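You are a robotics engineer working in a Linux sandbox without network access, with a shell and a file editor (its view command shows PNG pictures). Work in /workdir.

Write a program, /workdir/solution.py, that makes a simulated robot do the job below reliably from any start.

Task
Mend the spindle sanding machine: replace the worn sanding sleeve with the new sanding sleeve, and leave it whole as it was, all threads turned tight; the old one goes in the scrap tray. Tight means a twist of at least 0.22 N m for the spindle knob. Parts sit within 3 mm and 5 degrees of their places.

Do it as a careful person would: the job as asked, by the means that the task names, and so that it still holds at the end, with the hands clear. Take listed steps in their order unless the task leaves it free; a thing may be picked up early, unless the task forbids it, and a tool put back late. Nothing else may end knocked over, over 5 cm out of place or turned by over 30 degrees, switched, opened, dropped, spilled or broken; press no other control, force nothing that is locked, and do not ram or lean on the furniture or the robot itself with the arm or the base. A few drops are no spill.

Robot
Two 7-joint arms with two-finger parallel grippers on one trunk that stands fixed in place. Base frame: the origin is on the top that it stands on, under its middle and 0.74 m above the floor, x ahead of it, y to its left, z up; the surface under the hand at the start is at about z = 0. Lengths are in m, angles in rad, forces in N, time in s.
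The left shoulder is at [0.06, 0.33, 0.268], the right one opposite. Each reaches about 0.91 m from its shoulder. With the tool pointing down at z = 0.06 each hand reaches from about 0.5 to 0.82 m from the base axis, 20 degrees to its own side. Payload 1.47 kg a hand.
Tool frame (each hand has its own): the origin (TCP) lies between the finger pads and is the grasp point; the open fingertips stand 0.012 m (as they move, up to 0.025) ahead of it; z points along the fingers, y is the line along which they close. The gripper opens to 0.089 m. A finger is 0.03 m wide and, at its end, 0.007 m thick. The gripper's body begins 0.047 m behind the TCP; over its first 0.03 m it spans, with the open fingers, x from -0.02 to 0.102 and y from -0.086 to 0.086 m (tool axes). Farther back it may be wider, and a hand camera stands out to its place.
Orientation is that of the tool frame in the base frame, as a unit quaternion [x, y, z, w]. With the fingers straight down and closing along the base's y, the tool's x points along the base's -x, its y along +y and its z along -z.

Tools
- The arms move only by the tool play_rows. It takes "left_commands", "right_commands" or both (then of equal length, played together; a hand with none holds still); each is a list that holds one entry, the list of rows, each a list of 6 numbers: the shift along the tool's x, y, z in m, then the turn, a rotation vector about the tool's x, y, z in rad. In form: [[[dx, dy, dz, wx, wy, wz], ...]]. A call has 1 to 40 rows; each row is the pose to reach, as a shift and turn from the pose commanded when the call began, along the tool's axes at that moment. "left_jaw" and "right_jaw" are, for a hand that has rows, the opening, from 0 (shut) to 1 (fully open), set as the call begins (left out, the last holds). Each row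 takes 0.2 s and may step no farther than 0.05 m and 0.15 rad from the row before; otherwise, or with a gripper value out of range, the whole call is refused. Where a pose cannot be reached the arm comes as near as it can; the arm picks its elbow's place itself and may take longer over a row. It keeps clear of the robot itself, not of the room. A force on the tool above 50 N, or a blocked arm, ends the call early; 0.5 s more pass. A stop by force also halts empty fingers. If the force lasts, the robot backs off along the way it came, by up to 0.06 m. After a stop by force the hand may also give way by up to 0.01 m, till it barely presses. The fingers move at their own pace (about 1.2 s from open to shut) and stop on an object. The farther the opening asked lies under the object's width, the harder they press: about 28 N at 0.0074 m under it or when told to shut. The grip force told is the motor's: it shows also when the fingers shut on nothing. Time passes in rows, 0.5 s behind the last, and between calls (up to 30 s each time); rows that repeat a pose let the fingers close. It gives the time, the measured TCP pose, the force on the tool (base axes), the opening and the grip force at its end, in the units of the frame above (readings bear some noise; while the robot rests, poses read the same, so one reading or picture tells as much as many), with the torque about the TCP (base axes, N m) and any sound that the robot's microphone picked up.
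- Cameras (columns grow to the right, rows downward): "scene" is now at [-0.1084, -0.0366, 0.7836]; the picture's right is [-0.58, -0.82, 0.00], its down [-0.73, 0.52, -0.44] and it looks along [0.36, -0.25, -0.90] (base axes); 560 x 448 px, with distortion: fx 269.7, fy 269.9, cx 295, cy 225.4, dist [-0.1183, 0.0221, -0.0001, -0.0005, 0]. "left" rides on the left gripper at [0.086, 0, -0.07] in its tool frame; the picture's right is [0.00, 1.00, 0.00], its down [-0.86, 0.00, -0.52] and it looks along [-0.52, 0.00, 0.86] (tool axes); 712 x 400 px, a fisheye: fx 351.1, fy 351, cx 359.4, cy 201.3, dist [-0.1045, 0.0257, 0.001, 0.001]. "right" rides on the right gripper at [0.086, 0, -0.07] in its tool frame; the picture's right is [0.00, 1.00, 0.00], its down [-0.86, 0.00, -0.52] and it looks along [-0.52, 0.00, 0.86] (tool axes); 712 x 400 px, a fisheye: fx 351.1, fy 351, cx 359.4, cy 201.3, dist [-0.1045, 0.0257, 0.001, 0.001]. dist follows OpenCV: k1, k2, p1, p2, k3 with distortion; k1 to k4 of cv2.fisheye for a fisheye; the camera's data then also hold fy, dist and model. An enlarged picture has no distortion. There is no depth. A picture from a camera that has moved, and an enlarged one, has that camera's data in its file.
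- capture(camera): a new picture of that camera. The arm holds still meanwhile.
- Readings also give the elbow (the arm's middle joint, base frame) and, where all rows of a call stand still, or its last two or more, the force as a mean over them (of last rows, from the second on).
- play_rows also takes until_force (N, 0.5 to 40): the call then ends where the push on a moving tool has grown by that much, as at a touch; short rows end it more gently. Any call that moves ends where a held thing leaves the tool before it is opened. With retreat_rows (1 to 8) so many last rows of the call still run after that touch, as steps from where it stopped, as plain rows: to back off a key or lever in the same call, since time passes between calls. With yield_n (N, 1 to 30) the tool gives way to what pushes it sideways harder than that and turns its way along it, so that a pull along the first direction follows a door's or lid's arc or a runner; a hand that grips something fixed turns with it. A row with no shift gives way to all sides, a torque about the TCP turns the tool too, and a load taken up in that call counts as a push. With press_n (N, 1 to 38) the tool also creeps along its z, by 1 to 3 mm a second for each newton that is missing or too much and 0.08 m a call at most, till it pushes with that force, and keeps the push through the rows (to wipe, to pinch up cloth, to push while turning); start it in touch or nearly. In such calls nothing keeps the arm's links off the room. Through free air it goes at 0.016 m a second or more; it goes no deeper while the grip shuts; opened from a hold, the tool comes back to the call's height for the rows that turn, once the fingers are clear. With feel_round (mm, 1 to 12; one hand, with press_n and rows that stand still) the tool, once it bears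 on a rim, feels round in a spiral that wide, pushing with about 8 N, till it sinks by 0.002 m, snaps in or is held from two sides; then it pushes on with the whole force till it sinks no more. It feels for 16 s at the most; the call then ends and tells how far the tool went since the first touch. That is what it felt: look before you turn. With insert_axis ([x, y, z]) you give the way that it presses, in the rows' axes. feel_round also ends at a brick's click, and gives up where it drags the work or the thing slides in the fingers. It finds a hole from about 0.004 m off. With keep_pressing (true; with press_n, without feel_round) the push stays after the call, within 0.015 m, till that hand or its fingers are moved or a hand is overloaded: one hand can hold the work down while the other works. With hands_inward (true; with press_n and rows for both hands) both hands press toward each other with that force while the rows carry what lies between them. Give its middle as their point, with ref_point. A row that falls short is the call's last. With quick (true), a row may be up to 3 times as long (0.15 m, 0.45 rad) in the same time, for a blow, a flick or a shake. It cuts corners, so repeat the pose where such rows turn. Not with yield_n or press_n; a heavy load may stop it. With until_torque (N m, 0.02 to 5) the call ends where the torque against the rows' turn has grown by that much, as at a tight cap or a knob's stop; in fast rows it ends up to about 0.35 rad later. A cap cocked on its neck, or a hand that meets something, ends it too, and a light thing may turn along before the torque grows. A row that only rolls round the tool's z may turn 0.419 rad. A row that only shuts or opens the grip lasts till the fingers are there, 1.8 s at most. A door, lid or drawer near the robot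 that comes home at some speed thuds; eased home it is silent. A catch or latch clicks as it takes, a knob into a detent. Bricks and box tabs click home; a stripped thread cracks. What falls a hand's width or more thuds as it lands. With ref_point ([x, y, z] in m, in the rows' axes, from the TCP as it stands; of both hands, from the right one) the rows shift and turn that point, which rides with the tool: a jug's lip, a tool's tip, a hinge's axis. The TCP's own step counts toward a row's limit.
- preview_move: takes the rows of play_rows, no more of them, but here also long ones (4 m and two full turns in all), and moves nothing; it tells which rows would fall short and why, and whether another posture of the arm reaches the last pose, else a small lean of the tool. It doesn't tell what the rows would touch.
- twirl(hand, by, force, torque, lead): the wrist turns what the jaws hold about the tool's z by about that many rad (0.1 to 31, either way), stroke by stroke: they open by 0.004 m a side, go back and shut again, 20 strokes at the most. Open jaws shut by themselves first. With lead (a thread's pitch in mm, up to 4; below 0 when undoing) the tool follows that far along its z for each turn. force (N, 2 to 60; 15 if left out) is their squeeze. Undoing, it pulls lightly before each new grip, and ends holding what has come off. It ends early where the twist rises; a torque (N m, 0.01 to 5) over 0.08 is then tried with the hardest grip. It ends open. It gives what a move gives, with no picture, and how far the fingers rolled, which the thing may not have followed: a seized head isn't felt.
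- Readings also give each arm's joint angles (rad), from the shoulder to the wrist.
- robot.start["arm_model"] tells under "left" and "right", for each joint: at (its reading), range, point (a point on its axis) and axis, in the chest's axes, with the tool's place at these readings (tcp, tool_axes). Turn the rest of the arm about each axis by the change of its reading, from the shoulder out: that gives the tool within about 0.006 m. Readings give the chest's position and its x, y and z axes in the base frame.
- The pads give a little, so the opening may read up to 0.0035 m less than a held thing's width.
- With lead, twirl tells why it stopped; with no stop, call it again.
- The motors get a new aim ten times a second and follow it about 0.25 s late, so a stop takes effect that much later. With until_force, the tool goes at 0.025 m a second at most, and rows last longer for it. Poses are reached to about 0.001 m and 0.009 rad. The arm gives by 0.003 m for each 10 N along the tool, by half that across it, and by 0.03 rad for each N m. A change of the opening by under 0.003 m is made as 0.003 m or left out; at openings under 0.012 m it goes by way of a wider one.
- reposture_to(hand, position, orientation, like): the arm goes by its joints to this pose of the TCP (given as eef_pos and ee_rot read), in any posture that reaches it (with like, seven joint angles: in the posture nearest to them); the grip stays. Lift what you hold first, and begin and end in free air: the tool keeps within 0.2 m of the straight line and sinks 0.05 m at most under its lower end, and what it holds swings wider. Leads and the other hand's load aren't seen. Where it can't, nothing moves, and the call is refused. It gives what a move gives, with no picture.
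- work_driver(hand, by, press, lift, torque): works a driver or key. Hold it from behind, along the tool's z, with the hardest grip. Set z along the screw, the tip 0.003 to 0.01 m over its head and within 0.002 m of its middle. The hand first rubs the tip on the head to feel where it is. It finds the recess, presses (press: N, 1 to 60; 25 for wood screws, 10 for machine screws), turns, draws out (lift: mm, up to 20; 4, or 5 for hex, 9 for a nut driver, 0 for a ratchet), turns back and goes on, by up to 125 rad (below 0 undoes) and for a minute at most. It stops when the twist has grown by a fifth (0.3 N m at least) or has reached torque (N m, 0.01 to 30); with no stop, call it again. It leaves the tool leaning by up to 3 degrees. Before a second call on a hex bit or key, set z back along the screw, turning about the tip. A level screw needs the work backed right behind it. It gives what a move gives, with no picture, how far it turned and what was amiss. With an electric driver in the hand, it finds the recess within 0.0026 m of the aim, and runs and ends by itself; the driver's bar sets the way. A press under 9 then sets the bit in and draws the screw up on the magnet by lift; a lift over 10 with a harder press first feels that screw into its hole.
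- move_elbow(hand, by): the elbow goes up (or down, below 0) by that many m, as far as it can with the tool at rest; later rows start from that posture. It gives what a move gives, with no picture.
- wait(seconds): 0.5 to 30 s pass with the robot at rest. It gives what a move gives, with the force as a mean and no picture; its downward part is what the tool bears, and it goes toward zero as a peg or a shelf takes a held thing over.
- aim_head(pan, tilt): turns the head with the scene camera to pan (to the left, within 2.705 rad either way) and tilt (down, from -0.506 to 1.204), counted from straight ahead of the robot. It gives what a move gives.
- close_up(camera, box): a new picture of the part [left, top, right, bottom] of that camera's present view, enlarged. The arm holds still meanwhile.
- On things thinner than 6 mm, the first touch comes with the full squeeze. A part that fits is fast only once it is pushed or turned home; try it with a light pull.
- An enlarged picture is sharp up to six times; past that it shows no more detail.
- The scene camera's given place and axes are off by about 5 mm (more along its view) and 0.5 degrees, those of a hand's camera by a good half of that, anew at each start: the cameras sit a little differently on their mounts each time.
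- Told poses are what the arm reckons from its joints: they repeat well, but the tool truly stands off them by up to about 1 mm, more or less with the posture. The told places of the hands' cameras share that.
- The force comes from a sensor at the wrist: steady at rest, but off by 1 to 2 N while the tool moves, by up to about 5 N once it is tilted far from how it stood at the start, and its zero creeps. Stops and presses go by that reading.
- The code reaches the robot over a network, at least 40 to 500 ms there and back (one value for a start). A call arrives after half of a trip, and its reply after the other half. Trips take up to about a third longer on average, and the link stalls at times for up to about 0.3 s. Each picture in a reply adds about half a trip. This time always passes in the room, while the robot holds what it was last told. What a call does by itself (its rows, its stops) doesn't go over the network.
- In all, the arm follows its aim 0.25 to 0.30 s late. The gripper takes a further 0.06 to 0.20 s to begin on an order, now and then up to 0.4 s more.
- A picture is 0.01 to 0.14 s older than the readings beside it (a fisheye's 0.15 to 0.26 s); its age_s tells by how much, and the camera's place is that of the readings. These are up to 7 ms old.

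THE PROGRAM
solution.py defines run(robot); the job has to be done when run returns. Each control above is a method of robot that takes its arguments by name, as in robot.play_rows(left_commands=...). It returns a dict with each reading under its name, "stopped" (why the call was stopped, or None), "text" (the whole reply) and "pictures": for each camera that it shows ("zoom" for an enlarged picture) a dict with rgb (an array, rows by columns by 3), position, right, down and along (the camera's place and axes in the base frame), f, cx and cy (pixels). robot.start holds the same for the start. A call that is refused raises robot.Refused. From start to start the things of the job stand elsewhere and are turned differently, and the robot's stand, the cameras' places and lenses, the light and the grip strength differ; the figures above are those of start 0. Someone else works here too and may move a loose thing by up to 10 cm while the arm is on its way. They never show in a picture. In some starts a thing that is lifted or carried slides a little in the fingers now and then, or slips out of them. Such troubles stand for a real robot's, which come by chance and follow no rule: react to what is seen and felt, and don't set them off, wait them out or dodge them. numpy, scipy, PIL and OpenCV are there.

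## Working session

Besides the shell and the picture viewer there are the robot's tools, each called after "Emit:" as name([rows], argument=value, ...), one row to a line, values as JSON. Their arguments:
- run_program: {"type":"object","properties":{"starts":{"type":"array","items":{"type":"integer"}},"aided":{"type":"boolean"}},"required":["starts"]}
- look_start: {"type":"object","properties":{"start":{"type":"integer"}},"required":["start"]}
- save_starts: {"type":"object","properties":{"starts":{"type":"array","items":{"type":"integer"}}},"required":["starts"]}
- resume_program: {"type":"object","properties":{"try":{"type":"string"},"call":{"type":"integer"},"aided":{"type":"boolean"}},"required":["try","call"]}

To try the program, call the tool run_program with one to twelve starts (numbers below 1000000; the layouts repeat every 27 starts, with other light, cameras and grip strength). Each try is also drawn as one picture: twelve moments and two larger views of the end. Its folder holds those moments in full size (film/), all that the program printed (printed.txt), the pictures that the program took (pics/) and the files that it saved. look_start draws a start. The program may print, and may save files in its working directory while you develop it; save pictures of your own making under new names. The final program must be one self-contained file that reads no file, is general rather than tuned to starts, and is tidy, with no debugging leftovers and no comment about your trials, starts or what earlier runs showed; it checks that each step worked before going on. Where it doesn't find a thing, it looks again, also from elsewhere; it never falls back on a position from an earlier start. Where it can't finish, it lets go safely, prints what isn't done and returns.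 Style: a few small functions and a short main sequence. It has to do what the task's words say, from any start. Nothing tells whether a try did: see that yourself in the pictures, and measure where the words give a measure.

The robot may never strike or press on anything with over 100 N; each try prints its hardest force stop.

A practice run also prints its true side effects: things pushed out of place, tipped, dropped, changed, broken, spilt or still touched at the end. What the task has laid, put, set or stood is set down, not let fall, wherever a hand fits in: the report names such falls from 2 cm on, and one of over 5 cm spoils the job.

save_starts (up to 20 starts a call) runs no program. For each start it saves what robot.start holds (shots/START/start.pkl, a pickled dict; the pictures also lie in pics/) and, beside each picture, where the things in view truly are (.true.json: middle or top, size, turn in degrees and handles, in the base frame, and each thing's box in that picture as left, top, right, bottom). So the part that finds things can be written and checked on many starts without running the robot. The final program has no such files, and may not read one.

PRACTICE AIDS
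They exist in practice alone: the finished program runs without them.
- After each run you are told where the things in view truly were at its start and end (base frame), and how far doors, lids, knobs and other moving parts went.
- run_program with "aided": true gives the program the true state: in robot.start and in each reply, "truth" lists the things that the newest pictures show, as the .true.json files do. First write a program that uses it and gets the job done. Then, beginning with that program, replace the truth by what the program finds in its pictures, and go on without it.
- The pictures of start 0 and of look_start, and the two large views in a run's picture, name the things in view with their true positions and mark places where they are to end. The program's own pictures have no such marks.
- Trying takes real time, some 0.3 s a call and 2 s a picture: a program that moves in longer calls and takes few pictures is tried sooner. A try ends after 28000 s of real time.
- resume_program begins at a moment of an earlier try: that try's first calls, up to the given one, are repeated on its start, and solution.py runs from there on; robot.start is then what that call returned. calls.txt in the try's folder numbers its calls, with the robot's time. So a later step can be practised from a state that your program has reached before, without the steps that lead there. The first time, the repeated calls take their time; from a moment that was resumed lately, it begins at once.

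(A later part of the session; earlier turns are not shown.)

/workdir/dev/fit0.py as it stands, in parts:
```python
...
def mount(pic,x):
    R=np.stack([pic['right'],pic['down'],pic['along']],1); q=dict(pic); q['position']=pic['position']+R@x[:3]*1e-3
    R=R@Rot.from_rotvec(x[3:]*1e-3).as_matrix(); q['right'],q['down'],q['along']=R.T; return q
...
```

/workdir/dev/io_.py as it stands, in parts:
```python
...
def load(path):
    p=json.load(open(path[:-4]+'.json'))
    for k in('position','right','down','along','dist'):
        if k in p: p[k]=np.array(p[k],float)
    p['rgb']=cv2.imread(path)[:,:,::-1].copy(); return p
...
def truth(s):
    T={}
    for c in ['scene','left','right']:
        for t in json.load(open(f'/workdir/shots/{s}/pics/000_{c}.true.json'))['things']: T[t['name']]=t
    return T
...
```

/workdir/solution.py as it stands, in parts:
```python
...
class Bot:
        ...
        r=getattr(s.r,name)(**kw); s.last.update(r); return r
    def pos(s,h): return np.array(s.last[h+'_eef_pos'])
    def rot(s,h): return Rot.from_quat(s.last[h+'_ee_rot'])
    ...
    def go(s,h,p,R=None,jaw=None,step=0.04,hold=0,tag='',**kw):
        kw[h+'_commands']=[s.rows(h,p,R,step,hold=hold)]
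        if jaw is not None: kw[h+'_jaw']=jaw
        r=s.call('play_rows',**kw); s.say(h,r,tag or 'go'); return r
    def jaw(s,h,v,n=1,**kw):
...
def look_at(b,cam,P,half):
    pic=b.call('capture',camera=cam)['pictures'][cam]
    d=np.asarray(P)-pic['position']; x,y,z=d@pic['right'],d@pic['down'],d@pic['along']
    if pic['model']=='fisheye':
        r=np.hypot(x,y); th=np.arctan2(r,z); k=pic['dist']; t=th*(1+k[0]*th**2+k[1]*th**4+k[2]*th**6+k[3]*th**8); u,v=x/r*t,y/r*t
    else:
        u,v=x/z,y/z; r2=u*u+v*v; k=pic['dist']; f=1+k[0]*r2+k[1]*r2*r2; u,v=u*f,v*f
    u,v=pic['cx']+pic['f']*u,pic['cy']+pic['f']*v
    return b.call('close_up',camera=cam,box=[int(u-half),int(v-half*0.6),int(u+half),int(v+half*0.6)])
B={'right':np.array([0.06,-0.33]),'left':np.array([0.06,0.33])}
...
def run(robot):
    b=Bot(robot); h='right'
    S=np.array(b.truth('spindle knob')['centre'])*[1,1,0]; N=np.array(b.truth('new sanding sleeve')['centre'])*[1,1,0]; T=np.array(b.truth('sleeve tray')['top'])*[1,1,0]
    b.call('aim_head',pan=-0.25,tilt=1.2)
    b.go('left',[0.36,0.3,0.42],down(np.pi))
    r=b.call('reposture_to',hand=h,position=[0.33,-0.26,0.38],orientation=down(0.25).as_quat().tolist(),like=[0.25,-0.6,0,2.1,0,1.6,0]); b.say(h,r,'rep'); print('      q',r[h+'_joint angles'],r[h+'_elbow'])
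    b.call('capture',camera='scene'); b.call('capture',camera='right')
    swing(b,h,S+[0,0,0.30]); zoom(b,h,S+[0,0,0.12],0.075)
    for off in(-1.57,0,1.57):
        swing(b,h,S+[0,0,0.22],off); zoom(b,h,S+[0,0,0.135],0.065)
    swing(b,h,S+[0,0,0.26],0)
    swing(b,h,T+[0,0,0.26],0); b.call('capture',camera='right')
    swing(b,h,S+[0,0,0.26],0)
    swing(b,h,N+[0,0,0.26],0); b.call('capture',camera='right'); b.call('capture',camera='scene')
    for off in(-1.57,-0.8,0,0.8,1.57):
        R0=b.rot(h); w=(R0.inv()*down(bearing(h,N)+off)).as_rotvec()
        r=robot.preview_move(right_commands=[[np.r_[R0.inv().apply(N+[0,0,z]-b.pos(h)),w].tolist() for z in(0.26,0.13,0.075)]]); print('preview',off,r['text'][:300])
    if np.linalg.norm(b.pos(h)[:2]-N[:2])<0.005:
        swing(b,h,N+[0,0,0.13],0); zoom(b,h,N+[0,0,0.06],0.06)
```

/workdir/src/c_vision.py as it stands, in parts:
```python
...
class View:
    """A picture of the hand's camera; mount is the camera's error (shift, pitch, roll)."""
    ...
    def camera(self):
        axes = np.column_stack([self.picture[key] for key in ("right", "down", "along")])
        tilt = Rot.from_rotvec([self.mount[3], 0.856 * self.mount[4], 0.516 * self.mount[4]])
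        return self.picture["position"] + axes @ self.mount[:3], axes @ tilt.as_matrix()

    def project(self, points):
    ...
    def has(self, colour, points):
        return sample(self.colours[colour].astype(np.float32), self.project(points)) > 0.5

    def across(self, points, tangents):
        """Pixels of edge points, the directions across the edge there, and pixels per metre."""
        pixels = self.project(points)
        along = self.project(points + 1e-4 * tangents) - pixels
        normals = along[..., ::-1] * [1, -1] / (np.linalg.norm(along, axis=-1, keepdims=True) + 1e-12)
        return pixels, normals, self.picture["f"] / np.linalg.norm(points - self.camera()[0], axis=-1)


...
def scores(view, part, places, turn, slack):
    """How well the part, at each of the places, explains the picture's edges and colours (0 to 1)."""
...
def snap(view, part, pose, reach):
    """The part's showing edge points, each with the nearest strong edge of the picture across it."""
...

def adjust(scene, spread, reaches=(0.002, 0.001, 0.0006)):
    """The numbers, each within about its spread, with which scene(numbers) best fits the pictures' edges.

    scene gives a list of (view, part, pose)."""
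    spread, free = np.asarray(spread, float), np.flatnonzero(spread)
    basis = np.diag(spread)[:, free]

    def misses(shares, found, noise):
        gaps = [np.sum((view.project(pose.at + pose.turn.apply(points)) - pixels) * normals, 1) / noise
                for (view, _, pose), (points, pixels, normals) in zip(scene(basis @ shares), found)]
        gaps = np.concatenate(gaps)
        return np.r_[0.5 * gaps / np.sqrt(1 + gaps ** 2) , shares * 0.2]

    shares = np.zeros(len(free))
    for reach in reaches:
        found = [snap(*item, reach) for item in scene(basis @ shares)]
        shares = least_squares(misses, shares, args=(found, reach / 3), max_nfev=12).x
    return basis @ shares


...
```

```bash
cd /workdir; cat > src/a_head.py <<'E'
"""Replace the worn sleeve of a spindle sander, with the right hand and its camera."""
from collections import namedtuple

import cv2
import numpy as np
from scipy.optimize import least_squares
from scipy.spatial.transform import Rotation as Rot

SHOULDER = np.array([0.06, -0.33])
TABLE_Z, TRAY_Z, STUD_Z, DRUM_Z = 0.068, 0.004, 0.169, 0.143
TRAVEL_Z, CARRY_Z = 0.30, 0.26
PITCH, LOBE = 0.0015, np.pi / 3
TIGHT = 0.34
SEEN = 0.3
UP = np.array([0.0, 0.0, 1.0])
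LEVEL = Rot.identity()

Pose = namedtuple("Pose", "at turn")


class Trouble(Exception):
    """A step did not work."""


def spin(angle):
    return Rot.from_rotvec(angle * UP)


def down(yaw):
    """The tool pointing down, with its camera toward yaw."""
    return spin(yaw) * Rot.from_rotvec([np.pi, 0, 0])


def heading(turn):
    return np.arctan2(*turn.apply([1, 0, 0])[1::-1])


def bearing(at):
    return np.arctan2(*(at[:2] - SHOULDER)[::-1])


def wrap(angle, period=2 * np.pi):
    return (angle + period / 2) % period - period / 2


def gap(one, other):
    """The level distance between places."""
    return np.linalg.norm(one[..., :2] - other[..., :2], axis=-1)


def above(at, z):
    return np.array([at[0], at[1], z])


def grid(centre, half, step):
    ticks = np.arange(-round(half / step), round(half / step) + 1) * step
    return np.stack(np.meshgrid(ticks, ticks, [0.0], indexing="ij"), -1).reshape(-1, 3) + centre


E
cat > src/b_parts.py <<'E'
# ---------------------------------------------------------------- the parts
# An edge is a row of samples: point, tangent, the normals of the two faces that meet there,
# and whether it is sharp (seen whenever a face is) or round (seen only as a silhouette).

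ANGLES = np.arange(60) * np.pi / 30
CIRCLE = np.c_[np.cos(ANGLES), np.sin(ANGLES), np.zeros(60)]


def rim(radius, z, end, sharp=True, hole=False):
    """The edge round one end (+1 top, -1 bottom) of a body or of its hole; radius may vary with ANGLES."""
    points = CIRCLE * np.reshape(radius, (-1, 1)) + z * UP
    tangents = np.roll(points, -1, 0) - np.roll(points, 1, 0)
    tangents /= np.linalg.norm(tangents, axis=1, keepdims=True)
    face = np.tile(end * UP, (60, 1))
    return np.stack([points, tangents, face, face if hole else np.cross(tangents, UP), face * 0 + sharp], 1)


def flank(radius, z):
    """Samples of the lines along a cylinder, two of which bound it in any view."""
    return np.stack([CIRCLE * radius + z * UP, CIRCLE * 0 + UP, np.roll(CIRCLE, 1, 0), np.roll(CIRCLE, -1, 0),
                     CIRCLE * 0], 1)[::2]


def skin(*rings):
    """Points where a part's colour is looked for, from (radius, z) pairs."""
    return np.vstack([CIRCLE[::10] * radius + z * UP for radius, z in rings])


# seat is the height of the part's middle on the machine, grip that of the TCP over its middle,
# and blocks are (radius, z) discs that hide what lies behind them.
Part = namedtuple("Part", "name colour edges skin width height seat grip corners blocks", defaults=(0, 0, 0, ()))
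STAR = 0.019 + 0.0016 * np.cos(6 * ANGLES)
DISC = Part("machine", "purple", rim(0.0438, 0, 1), skin((0.032, 0), (0.039, 0)), 0.088, 0.0, TABLE_Z,
            blocks=[(0.025, z) for z in np.arange(0.02, 0.12, 0.015)])
TRAY = Part("tray", "yellow", rim(0.065 / np.sum(CIRCLE ** 10, 1) ** 0.1, 0.015, 1), skin((0.035, 0), (0.055, 0.01)),
            0.13, 0.03, corners=4)
NEW = Part("new sleeve", "red",
           np.vstack([rim(r, end * 0.0375, end, hole=r < 0.02) for r in (0.022, 0.0195) for end in (1, -1)]
                     + [flank(0.022, z) for z in np.linspace(-0.034, 0.034, 15)]),
           skin((0.016, -0.028), (0.016, -0.014), (0.016, 0.0)), 0.044, 0.075, 0.1055, 0.0375)
WORN = NEW._replace(name="worn sleeve", colour="tan")
WASHER = Part("washer", "steel",
              np.vstack([edge for end in (1, -1) for edge in (rim(0.0239, end * 0.0045, end),
                                                              rim(0.0055, end * 0.0045, end, hole=True)[::3])]),
              skin((0.011, 0.0045), (0.018, 0.0045)), 0.048, 0.009, 0.1483, 0.021)
KNOB = Part("knob", "black",
            np.vstack([rim(STAR, 0.0103, 1, False), rim(STAR, -0.0007, -1, False), rim(0.011, -0.013, -1, False)[::2]]),
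            skin((0.008, 0.006), (0.014, 0.004)), 0.037, 0.026, 0.166, 0.017, 6, [(0.019, 0.0), (0.011, -0.012)])


def unblocked(part, points, eye):
    """Which points the eye sees past the part's blocks; all in the part's frame."""
    clear = np.ones(np.broadcast_shapes(points.shape, eye.shape)[:-1], bool)
    for radius, z in part.blocks:
        share = (z - points[..., 2]) / (eye[..., 2] - points[..., 2] + 1e-9)
        crossing = points[..., :2] + share[..., None] * (eye - points)[..., :2]
        clear &= (np.abs(z - points[..., 2]) < 0.005) | (share < 0) | (np.linalg.norm(crossing, axis=-1) > radius)
    return clear


def showing(part, eye):
    """Which edge samples show from an eye (or from many) given in the part's frame."""
    points, _, first, second, sharp = part.edges.transpose(1, 0, 2)
    first, second = (eye @ normal.T > np.sum(points * normal, 1) for normal in (first, second))
    return np.where(sharp[:, 0] > 0, first | second, first ^ second) & unblocked(part, points, eye[..., None, :])


def spins(part):
    """The turns about its own axis in which a part looks different."""
    return [spin(np.pi / 3 * step / part.corners) for step in range(6)] if part.corners else [LEVEL]


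E
python3 - <<'E'
s=open('/workdir/src/c_vision.py').read()
i=s.index('def adjust'); s=s[:i]+'''def adjust(scene, spread, found=None):
    """The numbers, each within about its spread, with which scene(numbers) best fits the pictures' edges.

    scene gives a list of (view, part, pose); found are edges already matched to it."""
    basis = np.diag(spread)[:, np.flatnonzero(spread)]

    def misses(shares, noise):
        gaps = np.concatenate([np.sum((view.project(pose.at + pose.turn.apply(points)) - pixels) * normals, 1) / noise
                               for (view, _, pose), (points, pixels, normals) in zip(scene(basis @ shares), found)])
        return np.r_[gaps / (1 + gaps ** 2) ** 0.3, 0.5 * shares]

    shares = np.zeros(basis.shape[1])
    for reach in (0.002, 0.001, 0.0006):
        found = found or [snap(*item, reach) for item in scene(basis @ shares)]
        shares, found = least_squares(misses, shares, args=(reach / 3,), max_nfev=15).x, None
    return basis @ shares


def refine(view, part, pose, spread, axes=LEVEL):
    """The score and the pose fitted to the picture; spread is how far it may shift along and turn about the axes."""
    def moved(by):
        return Pose(pose.at + axes.apply(by[:3]), Rot.from_rotvec(axes.apply(by[3:])) * pose.turn)

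    fitted = moved(adjust(lambda by: [(view, part, moved(by))], spread))
    return scores(view, part, fitted.at[None], fitted.turn, 0.0006)[0], fitted


def best_of(view, part, places, turns, slack):
    """The score and pose of the best of all places with all turns."""
    table = np.array([scores(view, part, places, turn, slack) for turn in turns])
    turn, place = np.unravel_index(np.argmax(table), table.shape)
    return table[turn, place], Pose(places[place], turns[int(turn)])


def measure(view, part, at):
    """The score and exact pose of an upright part that stands near a place."""
    _, pose = best_of(view, part, grid(at, 0.012, 0.0015), spins(part), 0.001)
    return refine(view, part, pose, [0.003, 0.003, 0, 0, 0, 0.03 * part.corners])


def on_spindle(view, part, foot):
    """The score and exact pose of a part anywhere along the spindle."""
    places = above(foot, part.seat) + np.arange(-0.003, STUD_Z + part.height / 2 - part.seat, 0.001)[:, None] * UP
    _, pose = best_of(view, part, places, spins(part), 0.001)
    return refine(view, part, pose, [0.0001, 0.0001, 0.003, 0, 0, 0.03 * part.corners])


def in_hand(view, part, tool):
    """The score and pose of a held part, which may have slid or tipped between the pads."""
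    slides = tool.turn.apply(grid(np.zeros(3), 0.015, 0.0015)[:, [0, 2, 1]])
    turns = [tool.turn * Rot.from_euler("xy", [np.pi, tip]) for tip in np.radians(np.arange(-20, 21, 5))]
    _, pose = best_of(view, part, tool.at + tool.turn.apply(part.grip * UP) + slides, turns, 0.001)
    return refine(view, part, pose, [0.003, 0.001, 0.003, 0, 0.05, 0], tool.turn)


BENCH = grid([0.3, -0.2, 0.0], 0.65, 0.005)
BENCH = BENCH[(gap(BENCH, SHOULDER) > 0.1) & (gap(BENCH, SHOULDER) < 0.72) & (BENCH[:, 0] > -0.15)]


def search(view, part):
    """The score and rough pose of a thing anywhere in the picture."""
    places = BENCH + (TABLE_Z if part is DISC else part.height / 2) * UP
    places = places[np.mean(view.has(part.colour, places[:, None] + part.skin[::2]), 1) > 0.3]
    if part is not DISC:
        around = places[:, None] * [1, 1, 0] + CIRCLE[::4] * (part.width / 2 + 0.02)
        places = places[np.mean(view.has("green", around) | view.has("yellow", around), 1) > 0.3]
    return best_of(view, part, places, spins(part), 0.003) if len(places) else (0.0, None)


'''
open('/workdir/src/c_vision.py','w').write(s)
E
cat > src/d_arm.py <<'E'
# ---------------------------------------------------------------- the arm

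class Arm:
    """The right arm: its readings, moves and camera, and what it has seen and holds."""

    def __init__(self, robot):
        self.robot, self.state = robot, dict(robot.start)
        self.mount = np.zeros(5)
        self.views, self.known, self.held = [], {}, None

    def call(self, name, **options):
        try:
            reply = getattr(self.robot, name)(**options)
        except self.robot.Refused as refusal:
            raise Trouble(f"{name} was refused: {refusal}")
        self.state.update(reply)
        return reply

    def pose(self, hand="right"):
        return Pose(np.array(self.state[hand + "_eef_pos"]), Rot.from_quat(self.state[hand + "_ee_rot"]))

    @property
    def width(self):
        return self.state["right_gripper_width"]

    def rows(self, poses, hand="right"):
        at, turn = self.pose(hand)
        return [np.r_[turn.inv().apply(pose.at - at), (turn.inv() * pose.turn).as_rotvec()].tolist() for pose in poses]

    def play(self, rows, hand="right", **options):
        """Plays rows and tells whether they were cut short; raises if what was held is gone."""
        reply = self.call("play_rows", **{hand + "_commands": [rows]}, **options)
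        if self.held and self.width < self.held.width - 0.008:
            part, self.held = self.held, None
            self.known[part.name] = self.pose().at
            raise Trouble(f"the {part.name} slipped out of the fingers")
        return bool(reply["stopped"])

    def move(self, at, turn=None, step=0.04, hand="right", **options):
        """A straight move; tells whether it was cut short."""
        here = self.pose(hand)
        swing = np.zeros(3) if turn is None else (turn * here.turn.inv()).as_rotvec()
        count = int(min(max(np.linalg.norm(at - here.at) / step, np.linalg.norm(swing) / 0.13) + 1, 39))
        path = [Pose(here.at + share * (at - here.at), Rot.from_rotvec(share * swing) * here.turn)
                for share in [*np.arange(1, count + 1) / count, 1.0]]
        return self.play(self.rows(path, hand), hand, **options)

    def go(self, at, turn=None, **options):
        """A straight move that has to arrive."""
        if self.move(at, turn, **options) or np.linalg.norm(self.pose().at - at) > 0.01:
            raise Trouble("the hand did not get through to its place")

    def rise(self):
        """Straight up to the height at which the hand clears the things on the bench."""
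        at, clear = self.pose().at, CARRY_Z if self.held else TRAVEL_Z
        if at[2] < clear - 0.005:
            self.go(above(at, clear))
        return clear

    def travel(self, at):
        """Up, and round the shoulder to above a place, with the camera facing outward."""
        goal = np.array([bearing(at), gap(at, SHOULDER), max(self.rise(), at[2]), 0.0])
        for _ in range(3):
            here, turn = self.pose()
            start = np.array([bearing(here), gap(here, SHOULDER), here[2], wrap(heading(turn) - bearing(here))])
            change = goal - start
            count = int(max(np.linalg.norm(change[:3] * [max(start[1], goal[1]), 1, 1]) / 0.04,
                            abs(change[0] + change[3]) / 0.13)) + 1
            path = [Pose(np.r_[SHOULDER + radius * np.array([np.cos(angle), np.sin(angle)]), z], down(angle + roll))
                    for angle, radius, z, roll in np.linspace(start, goal, count + 1)[1:23]]
            if self.play(self.rows(path + path[-1:])):
                raise Trouble("the hand was stopped on its way")
            if count <= len(path):
                return

    def roll(self, angle, step=0.4, **options):
        """Turns the hand about its own axis, anticlockwise from above; tells whether that was cut short."""
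        count = int(abs(angle) / step) + 1
        return self.play([[0, 0, 0, 0, 0, -angle * (row + 1) / count] for row in range(count)], **options)

    def reaches(self, poses):
        return "fall short" not in self.call("preview_move", right_commands=[self.rows(poses)])["text"]

    def release(self, opening=1.0):
        self.held = None
        self.play([[0] * 6], right_jaw=opening)

    def grip(self, part):
        self.play([[0] * 6], right_jaw=0.0)
        if not -0.005 < self.width - part.width < 0.006:
            self.release()
            raise Trouble(f"the fingers missed the {part.name}")
        self.held = part

    def look(self):
        self.views.append(View(self.call("capture", camera="right")["pictures"]["right"], self.mount))
        return self.views[-1]

    def zoom(self, at, half=0.065):
        """An enlarged view of a place."""
        view = self.look()
        pixel, _, scale = view.across(at, UP)
        size = view.picture["rgb"].shape[1::-1]
        box = np.r_[np.clip(pixel - half * scale, 0, np.subtract(size, 40)), np.clip(pixel + half * scale, 40, size)]
        return View(self.call("close_up", camera="right", box=box.astype(int).tolist())["pictures"]["zoom"], self.mount)


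E
cat > src/e_find.py <<'E'
# ---------------------------------------------------------------- finding things

LOOKOUTS = [np.r_[SHOULDER + radius * np.array([np.cos(angle), np.sin(angle)]), 0.38]
            for angle, radius in ((0.25, 0.28), (1.0, 0.4), (-0.7, 0.28), (0.3, 0.42), (1.3, 0.3))]


def find(arm, part):
    """The pose of a thing, seen from right above it; looks where it was last, then from elsewhere."""
    for lookout in [arm.known[part.name]] * (part.name in arm.known) + LOOKOUTS:
        for _ in range(3):
            arm.travel(lookout)
            score, pose = search(arm.look(), part)
            if score < SEEN:
                break
            if gap(pose.at, lookout) < 0.025:
                score, pose = measure(arm.views[-1], part, pose.at)
                arm.known[part.name] = pose.at
                return pose
            lookout = pose.at
    raise Trouble(f"the {part.name} is nowhere to be seen")


def expect(part, score, pose):
    if score < SEEN:
        raise Trouble(f"the {part.name} is not where it should be")
    return pose


def green(views, places):
    """Which places on the bench showed bare in any of the views."""
    return np.any([view.has("green", places) for view in views], 0)


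def roomy_turn(arm, at, yaws):
    """Of the yaws, the tool's turn that reaches a place with the barest bench under the hand's body."""
    body = grid([0.045, 0.0, 0.0], 0.095, 0.019)

    def cost(yaw):
        return 0.1 * abs(yaw - bearing(at)) - np.mean(green(arm.views, above(at, 0.0) + spin(yaw).apply(body)))

    for yaw in sorted(yaws, key=cost):
        if arm.reaches([Pose(above(at, z), down(yaw)) for z in (arm.pose().at[2], at[2] + 0.06, at[2])]):
            return down(yaw)
    raise Trouble("the hand cannot get at that place")


def free_spot(arm):
    """Goes above a bare spot of the bench near the machine, with room for the hand."""
    spots = BENCH[(np.abs(gap(BENCH, SHOULDER) - 0.38) < 0.14)][::7]
    near, far = (np.vstack([CIRCLE[::3] * radius for radius in radii]) for radii in ((0.01, 0.03, 0.05, 0.065), (0.085, 0.11)))
    for _ in range(5):
        view = arm.look()
        bare = np.mean(green([view], spots[:, None] + near), 1)
        merit = 5 * bare + np.mean(green(arm.views[-8:], spots[:, None] + far), 1) - 0.3 * gap(spots, arm.pose().at)
        spot = spots[np.argmax(merit)]
        if gap(spot, arm.pose().at) < 0.04 and bare[np.argmax(merit)] > 0.97:
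            return spot
        arm.travel(spot)
    raise Trouble("no bare spot is left on the bench")


def calibrate(arm):
    """Finds the camera's mounting error from views of the spindle with the hand turned three ways."""
    foot = find(arm, DISC).at
    views = [arm.zoom(above(foot, 0.12))]
    for roll in (-np.pi / 2, 0.0, np.pi / 2):
        arm.move(above(foot, 0.215), down(bearing(foot) + roll))
        views.append(arm.zoom(above(foot, 0.13)))
    turn = expect(KNOB, *measure(views[0], KNOB, above(foot, KNOB.seat))).turn

    def scene(numbers):
        arm.mount[:] = numbers[:5]
        return [(view, part, Pose(above(foot[:2] + numbers[5:7], part.seat), spin(numbers[7]) * turn))
                for view in views for part in (DISC, KNOB)]

    found = [snap(view, part, Pose(measure(view, part, pose.at)[1].at, turn), 0.002)
             for view, part, pose in scene(np.zeros(8))]
    fitted = scene(adjust(scene, [0.003, 0.003, 0.005, 0.005, 0.005, 0.01, 0.01, 0.1], found))
    if np.median([scores(view, part, pose.at[None], pose.turn, 0.0006) for view, part, pose in fitted]) < SEEN:
        arm.mount[:] = 0.0
        raise Trouble("the views of the spindle do not agree")


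def inspect(arm, part):
    """Looks at a part on the spindle from close by; gives its pose."""
    foot = find(arm, DISC).at
    arm.go(above(foot, 0.22))
    view = arm.zoom(above(foot, 0.125))
    return expect(part, *on_spindle(view, part, expect(DISC, *measure(view, DISC, foot)).at))


E
cat > src/f_handle.py <<'E'
# ---------------------------------------------------------------- handling parts

def opening(part):
    return (part.width + 0.022) / 0.089


def flats(pose, near):
    """The tool's yaw, nearest to a given one, at which the pads lie on two of the knob's lobes each."""
    return near + wrap(heading(pose.turn) - near, LOBE)


def close_on(arm, part, at, turn):
    """Comes down over an upright part and grips it."""
    arm.go(above(at, arm.pose().at[2]), turn, right_jaw=opening(part))
    arm.go(at + part.grip * UP, turn, step=0.005, until_force=8)
    arm.grip(part)


def take_off(arm, part):
    """Lifts a loose part off the spindle."""
    pose = inspect(arm, part)
    close_on(arm, part, pose.at, down(flats(pose, bearing(pose.at)) if part is KNOB else bearing(pose.at)))
    draw_off(arm, part)


def draw_off(arm, part):
    arm.go(above(arm.pose().at, STUD_Z + 0.008 + part.height / 2 + part.grip), step=0.005, until_force=20)


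def pick_up(arm, part):
    """Finds a part on the bench and grips it."""
    pose = find(arm, part)
    yaws = bearing(pose.at) + LOBE * np.arange(-1.5, 2, 0.5)
    turn = roomy_turn(arm, pose.at + part.grip * UP, np.unique(flats(pose, yaws).round(3)) if part is KNOB else yaws)
    arm.go(above(pose.at, arm.pose().at[2]), turn)
    arm.go(pose.at + (part.grip + 0.065) * UP, turn, right_jaw=opening(part))
    pose = expect(part, *measure(arm.zoom(pose.at), part, pose.at))
    close_on(arm, part, pose.at, down(flats(pose, heading(turn))) if part is KNOB else turn)


def hold(arm, view):
    """A function that gives the tool's pose for the held part to stand upright with its middle at a place."""
    tool = arm.pose()
    pose = expect(arm.held, *in_hand(view, arm.held, tool))
    tip = np.cross(pose.turn.apply(UP), UP)
    level = Rot.from_rotvec(tip * (np.linalg.norm(tip) > 0.03))
    return lambda at: Pose(at + level.apply(tool.at - pose.at), level * tool.turn)


def set_down(arm, at):
    """Stands the held part on a level place, lets go and makes sure that it stands there."""
    part = arm.held
    at = at + part.height / 2 * UP
    turn = roomy_turn(arm, at + part.grip * UP, bearing(at) + LOBE * np.arange(-1.5, 2, 0.5))
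    arm.go(above(at, arm.pose().at[2]), turn)
    arm.go(at + (part.grip + 0.08) * UP, turn)
    tool_for = hold(arm, arm.zoom(arm.pose().at - (part.grip + 0.005) * UP))
    arm.go(*tool_for(at + 0.012 * UP), step=0.005, until_force=8)
    if not arm.move(*tool_for(at - 0.012 * UP), step=0.002, until_force=3):
        raise Trouble(f"the {part.name} touched nothing")
    arm.release(opening(part))
    arm.known[part.name] = at
    arm.go(arm.pose().at + 0.07 * UP, step=0.02)
    arm.known[part.name] = expect(part, *measure(arm.look(), part, at)).at


def park(arm, part):
    arm.rise()
    set_down(arm, free_spot(arm))


def scrap(arm, part):
    set_down(arm, above(find(arm, TRAY).at, TRAY_Z))


def lower_onto_spindle(arm, entry_z, home_z, push, roll=0.0):
    """Slides the held part down the spindle; entry_z and home_z are heights of its middle."""
    part, foot = arm.held, find(arm, DISC).at
    arm.go(above(foot, STUD_Z + 0.02 + part.height / 2 + part.grip), down(bearing(foot) + roll))
    view = arm.zoom(above(foot, 0.16), 0.075)
    foot, tool_for = expect(DISC, *measure(view, DISC, foot)).at, hold(arm, view)
    home = tool_for(above(foot, home_z))
    arm.go(*tool_for(above(foot, entry_z + 0.004)), step=0.005, until_force=8)
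    arm.go(*tool_for(above(foot, entry_z + 0.004)))
    arm.move(*tool_for(above(foot, home_z - 0.006)), step=0.002, until_force=push)
    if arm.pose().at[2] > home.at[2] + 0.003:
        arm.play([[0] * 6], press_n=push + 4, feel_round=4)
    if abs(arm.pose().at[2] - home.at[2]) > 0.003:
        raise Trouble(f"the {part.name} did not go home")


def fit(arm, part):
    """Puts the held sleeve or washer on the spindle and makes sure that it sits."""
    top, push = (DRUM_Z, 10) if part is NEW else (STUD_Z, 5)
    lower_onto_spindle(arm, top + part.height / 2, part.seat, push)
    arm.release(opening(part))
    if abs(inspect(arm, part).at[2] - part.seat) > 0.002:
        raise Trouble(f"the {part.name} does not sit right")


E
cat > src/g_knob.py <<'E'
# ---------------------------------------------------------------- the knob

def regrip(arm, at, roll):
    """Takes a new hold of the knob, with the hand turned about roll from facing outward."""
    arm.release(0.56)
    tool = arm.pose()
    yaw = flats(tool, bearing(at) + roll)
    arm.roll(yaw - bearing(at) - wrap(heading(tool.turn) - bearing(at)))
    arm.go(at, down(yaw))
    arm.grip(KNOB)


def threaded(arm):
    """Whether the held knob resists a light pull."""
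    start = arm.pose().at[2]
    arm.play([[0, 0, -0.0035, 0, 0, 0]] * 2)
    risen = arm.pose().at[2] - start
    arm.play([[0, 0, 0.0035, 0, 0, 0]])
    return risen < 0.0022


def unscrew(arm, part):
    """Undoes the knob by half turns and lifts it off."""
    pose = inspect(arm, KNOB)
    close_on(arm, KNOB, pose.at, down(flats(pose, bearing(pose.at) - np.pi / 2)))
    at = pose.at + KNOB.grip * UP
    for _ in range(20):
        arm.roll(np.pi)
        at = at + PITCH / 2 * UP
        if at[2] > KNOB.seat + KNOB.grip + 0.006 and not threaded(arm):
            return draw_off(arm, KNOB)
        regrip(arm, at, -np.pi / 2)
    raise Trouble("the knob does not come off")


def twist(arm):
    return np.mean([arm.call("wait", seconds=0.5)["right_torque"][2] for _ in range(6)])


def tighten(arm, at):
    """Turns the knob on by small steps; tells whether it became tight."""
    regrip(arm, at, 0.5)
    arm.roll(-0.2, step=0.07)
    for _ in range(10):
        if twist(arm) > TIGHT:
            return True
        arm.roll(-0.07)
    return False


def screw_on(arm, part):
    """Sets the held knob on the stud and turns it down tight."""
    lower_onto_spindle(arm, STUD_Z + KNOB.height / 2, KNOB.seat + 0.009, 4, np.pi / 2)
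    at, caught = arm.pose().at, False
    for _ in range(24):
        start = heading(arm.pose().turn)
        if caught:
            stopped = arm.roll(-np.pi, step=0.3, until_torque=0.15)
        else:
            stopped = arm.roll(-np.pi, step=0.15, until_torque=0.15, press_n=4)
            caught = threaded(arm)
        turned = np.pi / 2 + wrap(start - heading(arm.pose().turn) - np.pi / 2)
        at = above(at, max(at[2] - caught * PITCH * turned / (2 * np.pi), KNOB.seat + KNOB.grip))
        if stopped and tighten(arm, at):
            arm.release(opening(KNOB))
            if abs(inspect(arm, KNOB).at[2] - KNOB.seat) > 0.002:
                raise Trouble("the knob is tight but not down on the washer")
            return
        regrip(arm, at, np.pi / 2)
    raise Trouble("the knob does not become tight")


E
cat > src/h_main.py <<'E'
# ---------------------------------------------------------------- the job

def make_ready(arm):
    """Clears the left arm away, finds the things of the job and calibrates the camera."""
    arm.move(np.array([0.24, 0.25, 0.64]), down(np.pi), hand="left")
    arm.move(above(arm.pose().at, 0.4), right_jaw=1.0)
    arm.call("reposture_to", hand="right", position=LOOKOUTS[0].tolist(),
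             orientation=down(bearing(LOOKOUTS[0])).as_quat().tolist(), like=[0.25, -0.6, 0, 2.1, 0, 1.6, 0])
    view = arm.look()
    for part in (NEW, TRAY, DISC):
        score, pose = search(view, part)
        arm.known[part.name] = (pose if score > SEEN else find(arm, part)).at
    calibrate(arm)


def shift(arm, part, take, put):
    """Takes a part and puts it where it belongs."""
    take(arm, part)
    put(arm, part)


def run(robot):
    arm = Arm(robot)
    steps = [("taking the knob off", KNOB, unscrew, park),
             ("taking the washer off", WASHER, take_off, park),
             ("putting the worn sleeve in the tray", WORN, take_off, scrap),
             ("fitting the new sleeve", NEW, pick_up, fit),
             ("fitting the washer", WASHER, pick_up, fit),
             ("tightening the knob", KNOB, pick_up, screw_on)]
    try:
        make_ready(arm)
        while steps:
            shift(arm, *steps[0][1:])
            steps.pop(0)
        arm.rise()
        print("The new sleeve is fitted, the knob is tight and the worn sleeve is in the tray.")
    except Trouble as trouble:
        print(f"Stopped: {trouble}. Not done: {', '.join(step[0] for step in steps)}.")
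        arm.look()
E
cat > dev/tail.py <<'E'


# ======== dev logging
import time as _time
np.set_printoptions(precision=4, suppress=True, linewidth=200)
_arm = [None]
def _truth():
    T = _arm[0].state.get('truth') or []
    return ' '.join(f"{t['name'][:4]}{t['centre']}/{t['tilt']}" for t in T if any(k in t['name'] for k in ('knob', 'washer', 'sanding sleeve')))
_call = Arm.call
_n = [0]
def _logged(self, name, **o):
    _arm[0] = self
    r = _call(self, name, **o); _n[0] += 1
    if 'right_eef_pos' in r:
        known = ('t:', 'left_', 'right_', 'chest', 'head', 'left joints allow', 'right joints allow')
        extra = [l[:150] for l in r['text'].split('\n') if not l.startswith(known) and l != r['stopped']]
        p = self.pose(); opts = {k: (round(v, 2) if isinstance(v, float) else v) for k, v in o.items() if 'commands' not in k and k not in ('like', 'orientation', 'position')}
        rows = len(o.get('right_commands', [[]])[0])
        print(f"  #{_n[0]} {name[:4]}{rows} {opts or ''} t={r.get('t')} p={p.at} yaw={heading(p.turn):.3f} z={p.turn.apply(UP)[:2].round(3)} F={r.get('right_force')} T={r['right_torque'][2]} w={self.width} g={r.get('right_finger_force')} {'STOP ' + r['stopped'][:130] if r['stopped'] else ''} {extra or ''}")
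    elif name == 'preview_move':
        print(f"  #{_n[0]} preview {r['text'][:160]}")
    else:
        print(f"  #{_n[0]} {name} {_truth() if name == 'capture' else ''}")
    return r
Arm.call = _logged
def _wrap(name):
    f = globals()[name]
    def g(view, part, *a, **k):
        t = _time.process_time(); r = f(view, part, *a, **k); s, p = r[:2]
        extra = ''
        if name == 'in_hand':
            tool = a[0]; extra = f" rel={tool.turn.inv().apply(p.at - tool.at) * 1e3 - [0, 0, part.grip * 1e3]} tip={np.degrees(tool.turn.inv().apply(p.turn.apply(UP))[:2])}"
        print(f" * {name} {part.name} {s:.2f}", '' if p is None else f"{p.at} rv={np.degrees(p.turn.as_rotvec()).round(1)}", extra, f"({_time.process_time() - t:.1f}s)")
        return r
    globals()[name] = g
for _f in ('search', 'measure', 'on_spindle', 'in_hand'): _wrap(_f)
def _step(name):
    f = globals()[name]
    def g(*a, **k):
        print(f"== {name} {' '.join(x.name for x in a if isinstance(x, Part))} t={_arm[0].state.get('t') if _arm[0] else 0}")
        r = f(*a, **k)
        if name in ('twist', 'threaded'): print('   ->', r)
        if name == 'calibrate': print('   mount', _arm[0].mount * 1e3)
        return r
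    globals()[name] = g
for _f in ('calibrate', 'unscrew', 'park', 'take_off', 'scrap', 'pick_up', 'fit', 'screw_on', 'tighten', 'twist', 'threaded'): _step(_f)
E
cat > dev/build.sh <<'E'
#!/bin/bash
cd /workdir
if [ "$1" = final ]; then cat src/*.py > solution.py; else cat src/*.py dev/tail.py $@ > solution.py; fi
python3 -c "import ast;ast.parse(open('solution.py').read())" && wc -l solution.py
E
chmod +x dev/build.sh; dev/build.sh
cat > dev/lib.py <<'E'
import sys,time,glob; sys.path.insert(0,'/workdir/dev')
from io_ import load,save,truth
exec(''.join(open(f).read() for f in sorted(glob.glob('/workdir/src/*.py'))))
np.set_printoptions(precision=4,suppress=True,linewidth=200)
def draw(view,items,scale=1):
    im=cv2.resize(view.picture['rgb'],None,fx=scale,fy=scale,interpolation=cv2.INTER_CUBIC)
    for part,pose in items:
        if pose is None: continue
        e=part.edges[showing(part,pose.turn.inv().apply(view.camera()[0]-pose.at))]
        for u in view.project(pose.at+pose.turn.apply(e[:,0])): cv2.circle(im,tuple(((u+.5)*scale-.5).round().astype(int).tolist()),1,(0,255,255),-1)
    return im
E
cat > dev/t4.py <<'E'
exec(open('dev/lib.py').read())
for s in (3,18,12,19,20,11):
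    T=truth(s)
    print(s,T['spindle knob']['centre'][:2],T['new sanding sleeve']['centre'][:2],T['sleeve tray']['top'][:2])
    for f in sorted(glob.glob(f'runs/015_start{s}/pics/0[0-9][1-9]_right.png')+glob.glob(f'runs/015_start{s}/pics/020_right.png')):
        v=View(load(f),np.zeros(5)); o=[]
        for part in (DISC,NEW,TRAY,KNOB,WASHER,WORN):
            t=time.time(); sc,p=search(v,part); o.append(f'{part.name[:4]} {sc:.2f} {p.at[:2].round(3) if p else None} {time.time()-t:.1f}')
        print('  ',f[-13:-10],' | '.join(o))
E
python3 dev/t4.py
```

```text
741 solution.py
3 [0.29, -0.345] [0.043, -0.111] [0.275, -0.675]
   006 mach 0.52 [ 0.295 -0.345] 0.0 | new  0.44 [ 0.05  -0.105] 0.1 | tray 0.71 [ 0.28  -0.675] 0.2 | knob 0.34 [0.005 0.295] 2.0 | wash 0.42 [0.035 0.   ] 0.1 | worn 0.31 [ 0.05  -0.025] 0.4
   020 mach 0.14 [ 0.27 -0.46] 0.0 | new  0.11 [ 0.06 -0.13] 0.0 | tray 0.77 [ 0.28 -0.68] 0.2 | knob 0.37 [ 0.005 -0.6  ] 0.6 | wash 0.37 [0.535 0.15 ] 0.2 | worn 0.34 [ 0.56  -0.625] 0.4
   024 mach 0.16 [ 0.2   -0.245] 0.0 | new  0.71 [ 0.045 -0.11 ] 0.0 | tray 0.42 [ 0.27  -0.625] 0.2 | knob 0.54 [ 0.05  -0.125] 0.8 | wash 0.38 [ 0.66  -0.275] 0.2 | worn 0.26 [ 0.58 -0.26] 0.3
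18 [0.166, -0.11] [0.059, 0.105] [0.389, -0.354]
   006 mach 0.60 [ 0.17 -0.11] 0.0 | new  0.69 [0.06 0.11] 0.1 | tray 0.69 [ 0.395 -0.355] 0.2 | knob 0.55 [0.005 0.165] 0.5 | wash 0.38 [0.06  0.295] 0.2 | worn 0.41 [0.25  0.075] 0.2
   020 mach 0.17 [ 0.165 -0.11 ] 0.0 | new  0.46 [0.03 0.14] 0.1 | tray 0.75 [ 0.395 -0.355] 0.2 | knob 0.47 [-0.06  0.25] 0.5 | wash 0.39 [-0.045  0.365] 0.2 | worn 0.29 [ 0.4   -0.015] 0.3
   024 mach 0.51 [ 0.165 -0.11 ] 0.0 | new  0.66 [0.06  0.105] 0.0 | tray 0.00 None 0.0 | knob 0.51 [0.06  0.095] 1.2 | wash 0.32 [-0.005  0.03 ] 0.2 | worn 0.44 [ 0.385 -0.265] 0.2
12 [0.29, -0.195] [0.137, -0.159] [0.275, -0.525]
   006 mach 0.54 [ 0.29 -0.19] 0.0 | new  0.63 [ 0.135 -0.155] 0.0 | tray 0.72 [ 0.275 -0.525] 0.2 | knob 0.59 [ 0.095 -0.14 ] 1.1 | wash 0.42 [0.03  0.005] 0.2 | worn 0.36 [0.3  0.29] 0.2
   020 mach 0.34 [ 0.295 -0.195] 0.0 | new  0.34 [ 0.135 -0.16 ] 0.0 | tray 0.73 [ 0.275 -0.53 ] 0.2 | knob 0.59 [0.305 0.225] 0.4 | wash 0.36 [0.31  0.295] 0.2 | worn 0.37 [0.285 0.24 ] 0.3
   023 mach 0.48 [ 0.29  -0.195] 0.0 | new  0.59 [ 0.135 -0.16 ] 0.0 | tray 0.26 [ 0.31  -0.525] 0.1 | knob 0.55 [ 0.13  -0.175] 1.1 | wash 0.33 [ 0.495 -0.225] 0.1 | worn 0.31 [ 0.49 -0.19] 0.1
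19 [0.29, -0.245] [0.1, 0.005] [0.275, -0.575]
   006 mach 0.50 [ 0.29 -0.24] 0.0 | new  0.62 [0.1  0.01] 0.0 | tray 0.71 [ 0.275 -0.575] 0.2 | knob 0.50 [0.055 0.055] 1.4 | wash 0.36 [0.06  0.295] 0.2 | worn 0.33 [0.305 0.24 ] 0.2
   020 mach 0.16 [ 0.295 -0.245] 0.0 | new  0.28 [0.105 0.005] 0.0 | tray 0.74 [ 0.28 -0.58] 0.2 | knob 0.38 [-0.01  -0.545] 0.5 | wash 0.37 [ 0.48 -0.09] 0.2 | worn 0.29 [ 0.5  -0.33] 0.2
   024 mach 0.12 [ 0.22 -0.14] 0.0 | new  0.65 [0.1   0.005] 0.0 | tray 0.30 [ 0.24  -0.535] 0.1 | knob 0.55 [ 0.1  -0.01] 0.7 | wash 0.32 [ 0.465 -0.1  ] 0.2 | worn 0.28 [ 0.575 -0.09 ] 0.1
20 [0.24, -0.195] [0.4, -0.053] [0.225, -0.525]
   006 mach 0.57 [ 0.24 -0.19] 0.0 | new  0.34 [ 0.4   -0.045] 0.0 | tray 0.72 [ 0.23 -0.52] 0.2 | knob 0.40 [ 0.395 -0.015] 1.1 | wash 0.43 [0.03  0.005] 0.2 | worn 0.34 [0.36  0.275] 0.2
   020 mach 0.14 [ 0.28  -0.335] 0.0 | new  0.63 [ 0.405 -0.045] 0.1 | tray 0.74 [ 0.23  -0.525] 0.2 | knob 0.53 [0.435 0.08 ] 0.7 | wash 0.31 [ 0.035 -0.01 ] 0.2 | worn 0.27 [ 0.495 -0.245] 0.2
   024 mach 0.61 [ 0.24 -0.19] 0.0 | new  0.73 [ 0.4  -0.05] 0.0 | tray 0.13 [ 0.215 -0.485] 0.1 | knob 0.54 [ 0.385 -0.06 ] 1.1 | wash 0.46 [0.02  0.025] 0.2 | worn 0.34 [0.045 0.015] 0.2
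11 [0.24, -0.195] [0.14, 0.176] [0.225, -0.525]
   006 mach 0.55 [ 0.24  -0.195] 0.0 | new  0.63 [0.14  0.175] 0.0 | tray 0.74 [ 0.23 -0.53] 0.2 | knob 0.45 [0.1  0.24] 1.4 | wash 0.47 [0.03 0.  ] 0.2 | worn 0.34 [0.255 0.285] 0.2
   020 mach 0.20 [ 0.24  -0.195] 0.0 | new  0.00 None 0.0 | tray 0.76 [ 0.225 -0.53 ] 0.2 | knob 0.36 [ 0.295 -0.3  ] 0.5 | wash 0.33 [ 0.435 -0.27 ] 0.2 | worn 0.28 [ 0.44 -0.28] 0.2
   024 mach 0.44 [ 0.245 -0.195] 0.0 | new  0.66 [0.145 0.175] 0.0 | tray 0.00 None 0.0 | knob 0.58 [0.145 0.16 ] 0.4 | wash 0.41 [0.02  0.025] 0.1 | worn 0.30 [ 0.4  -0.06] 0.2
```

Emit:
run_program(starts=[1], aided=true)

```text
start 1: the program ran to its end; ended at 341 s after 175 calls; force stops 0; side effects: sleeve new is still touched; picture: runs/016_start1/film.png
truly, at the start (base frame, m): new sanding sleeve middle [0.198, 0.099, 0.038], turned 176.0 degrees; drum washer middle [0.24, -0.195, 0.149], turned -90.0 degrees; spindle knob middle [0.24, -0.195, 0.166], turned -90.0 degrees; worn sanding sleeve middle [0.24, -0.195, 0.106], turned -90.0 degrees; sleeve tray top [0.225, -0.525, 0.004], turned -88.0 degrees; sander leaflet middle [0.498, -0.185, 0.133], turned -89.0 degrees; spindle sanding machine middle [0.241, -0.195, 0.085], turned -90.0 degrees
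truly, at the end (base frame, m): new sanding sleeve middle [0.238, -0.194, 0.165], turned 142.0 degrees; drum washer middle [0.397, -0.485, 0.005], turned -153.0 degrees; spindle knob middle [0.453, -0.559, 0.013], turned 120.0 degrees; worn sanding sleeve middle [0.23, -0.529, 0.042], turned -179.0 degrees; sleeve tray top [0.225, -0.525, 0.004], turned -88.0 degrees; spindle sanding machine middle [0.239, -0.196, 0.085], turned -90.0 degrees; sander leaflet middle [0.498, -0.185, 0.133], turned -89.0 degrees; scrap tray middle [0.225, -0.525, 0.015], turned -88.0 degrees
02] yaw=1.265 z=[ 0.005 -0.004] F=[0.3, -0.1, 0.1] T=0.01 w=0.0655 g=0.1  
  #163 play15 {'until_force': 8} t=317.3 p=[0.196  0.0985 0.0748] yaw=1.267 z=[0.002 0.007] F=[0.6, -0.3, 0.1] T=0.01 w=0.0655 g=0.0  
  #164 play1 {'right_jaw': 0.0} t=319.9 p=[0.1961 0.0987 0.0751] yaw=1.267 z=[0.002 0.007] F=[0.5, -0.4, 0.4] T=0.03 w=0.0408 g=26.0  
== fit new sleeve t=319.9
  #165 play6  t=322.1 p=[0.196  0.0989 0.2602] yaw=1.265 z=[0.002 0.007] F=[0.6, -0.2, -0.2] T=0.02 w=0.0408 g=25.8  
  #166 play10  t=325.1 p=[ 0.2369 -0.1952  0.2606] yaw=0.654 z=[-0.004 -0.001] F=[0.6, -0.2, -0.2] T=0.01 w=0.0408 g=26.0  
  #167 capture new [0.237, -0.195, 0.223]/1 drum[0.397, -0.485, 0.005]/0 spin[0.453, -0.559, 0.013]/0 worn[0.23, -0.529, 0.042]/0
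 * search machine 0.59 [ 0.235 -0.195  0.068] rv=[0. 0. 0.]  (0.0s)
 * measure machine 0.55 [ 0.2361 -0.1952  0.068 ] rv=[0. 0. 0.]  (0.0s)
  #168 play2  t=327.2 p=[ 0.2366 -0.1953  0.2638] yaw=0.645 z=[-0.002 -0.001] F=[0.4, -0.4, -0.1] T=0.01 w=0.0408 g=26.6  
  #169 capture new [0.237, -0.195, 0.226]/1 drum[0.397, -0.485, 0.005]/0 spin[0.453, -0.559, 0.013]/0 worn[0.23, -0.529, 0.042]/0
  #170 close_up 
 * measure machine 0.70 [ 0.2358 -0.1958  0.068 ] rv=[0. 0. 0.]  (0.0s)
 * in_hand new sleeve 0.45 [ 0.2342 -0.1967  0.2236] rv=[ 0.1 -0.3 37. ]  rel=[-2.7253 -0.277   2.7228] tip=[-0.3849 -0.    ] (0.3s)
  #171 play9 {'until_force': 8} t=331.8 p=[ 0.2377 -0.1942  0.2246] yaw=0.645 z=[-0.004 -0.001] F=[0.5, -0.3, -0.2] T=0.01 w=0.0408 g=25.8  
  #172 play2  t=333.2 p=[ 0.239  -0.1948  0.2247] yaw=0.645 z=[-0.004 -0.001] F=[0.5, -0.2, -0.3] T=0.02 w=0.0408 g=25.6  
  #173 play40 {'until_force': 10} t=335.6 p=[ 0.2385 -0.1941  0.2168] yaw=0.645 z=[0.008 0.001] F=[0.3, -0.2, 0.0] T=0.01 w=0.0408 g=25.6 STOP stopped in row 7 (right hand): the force on the tool changed by as much as was asked; the commanded pose now lies on the row's lin 
  #174 play1 {'press_n': 14, 'feel_round': 4} t=340.2 p=[ 0.2383 -0.1939  0.2026] yaw=0.645 z=[ 0.008 -0.01 ] F=[0.3, -0.8, 0.6] T=0.03 w=0.0408 g=26.0 STOP stopped in row 1 (right hand): it sank and bears again, or is held from two sides; the commanded pose is now the measured one ['the right tool went since the first touch: [-0.0005, 0.0001, -0.0138]']
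Stopped: the new sleeve did not go home. Not done: fitting the new sleeve, fitting the washer, tightening the knob.
  #175 capture new [0.238, -0.194, 0.165]/4 drum[0.397, -0.485, 0.005]/0 spin[0.453, -0.559, 0.013]/0 worn[0.23, -0.529, 0.042]/0
```

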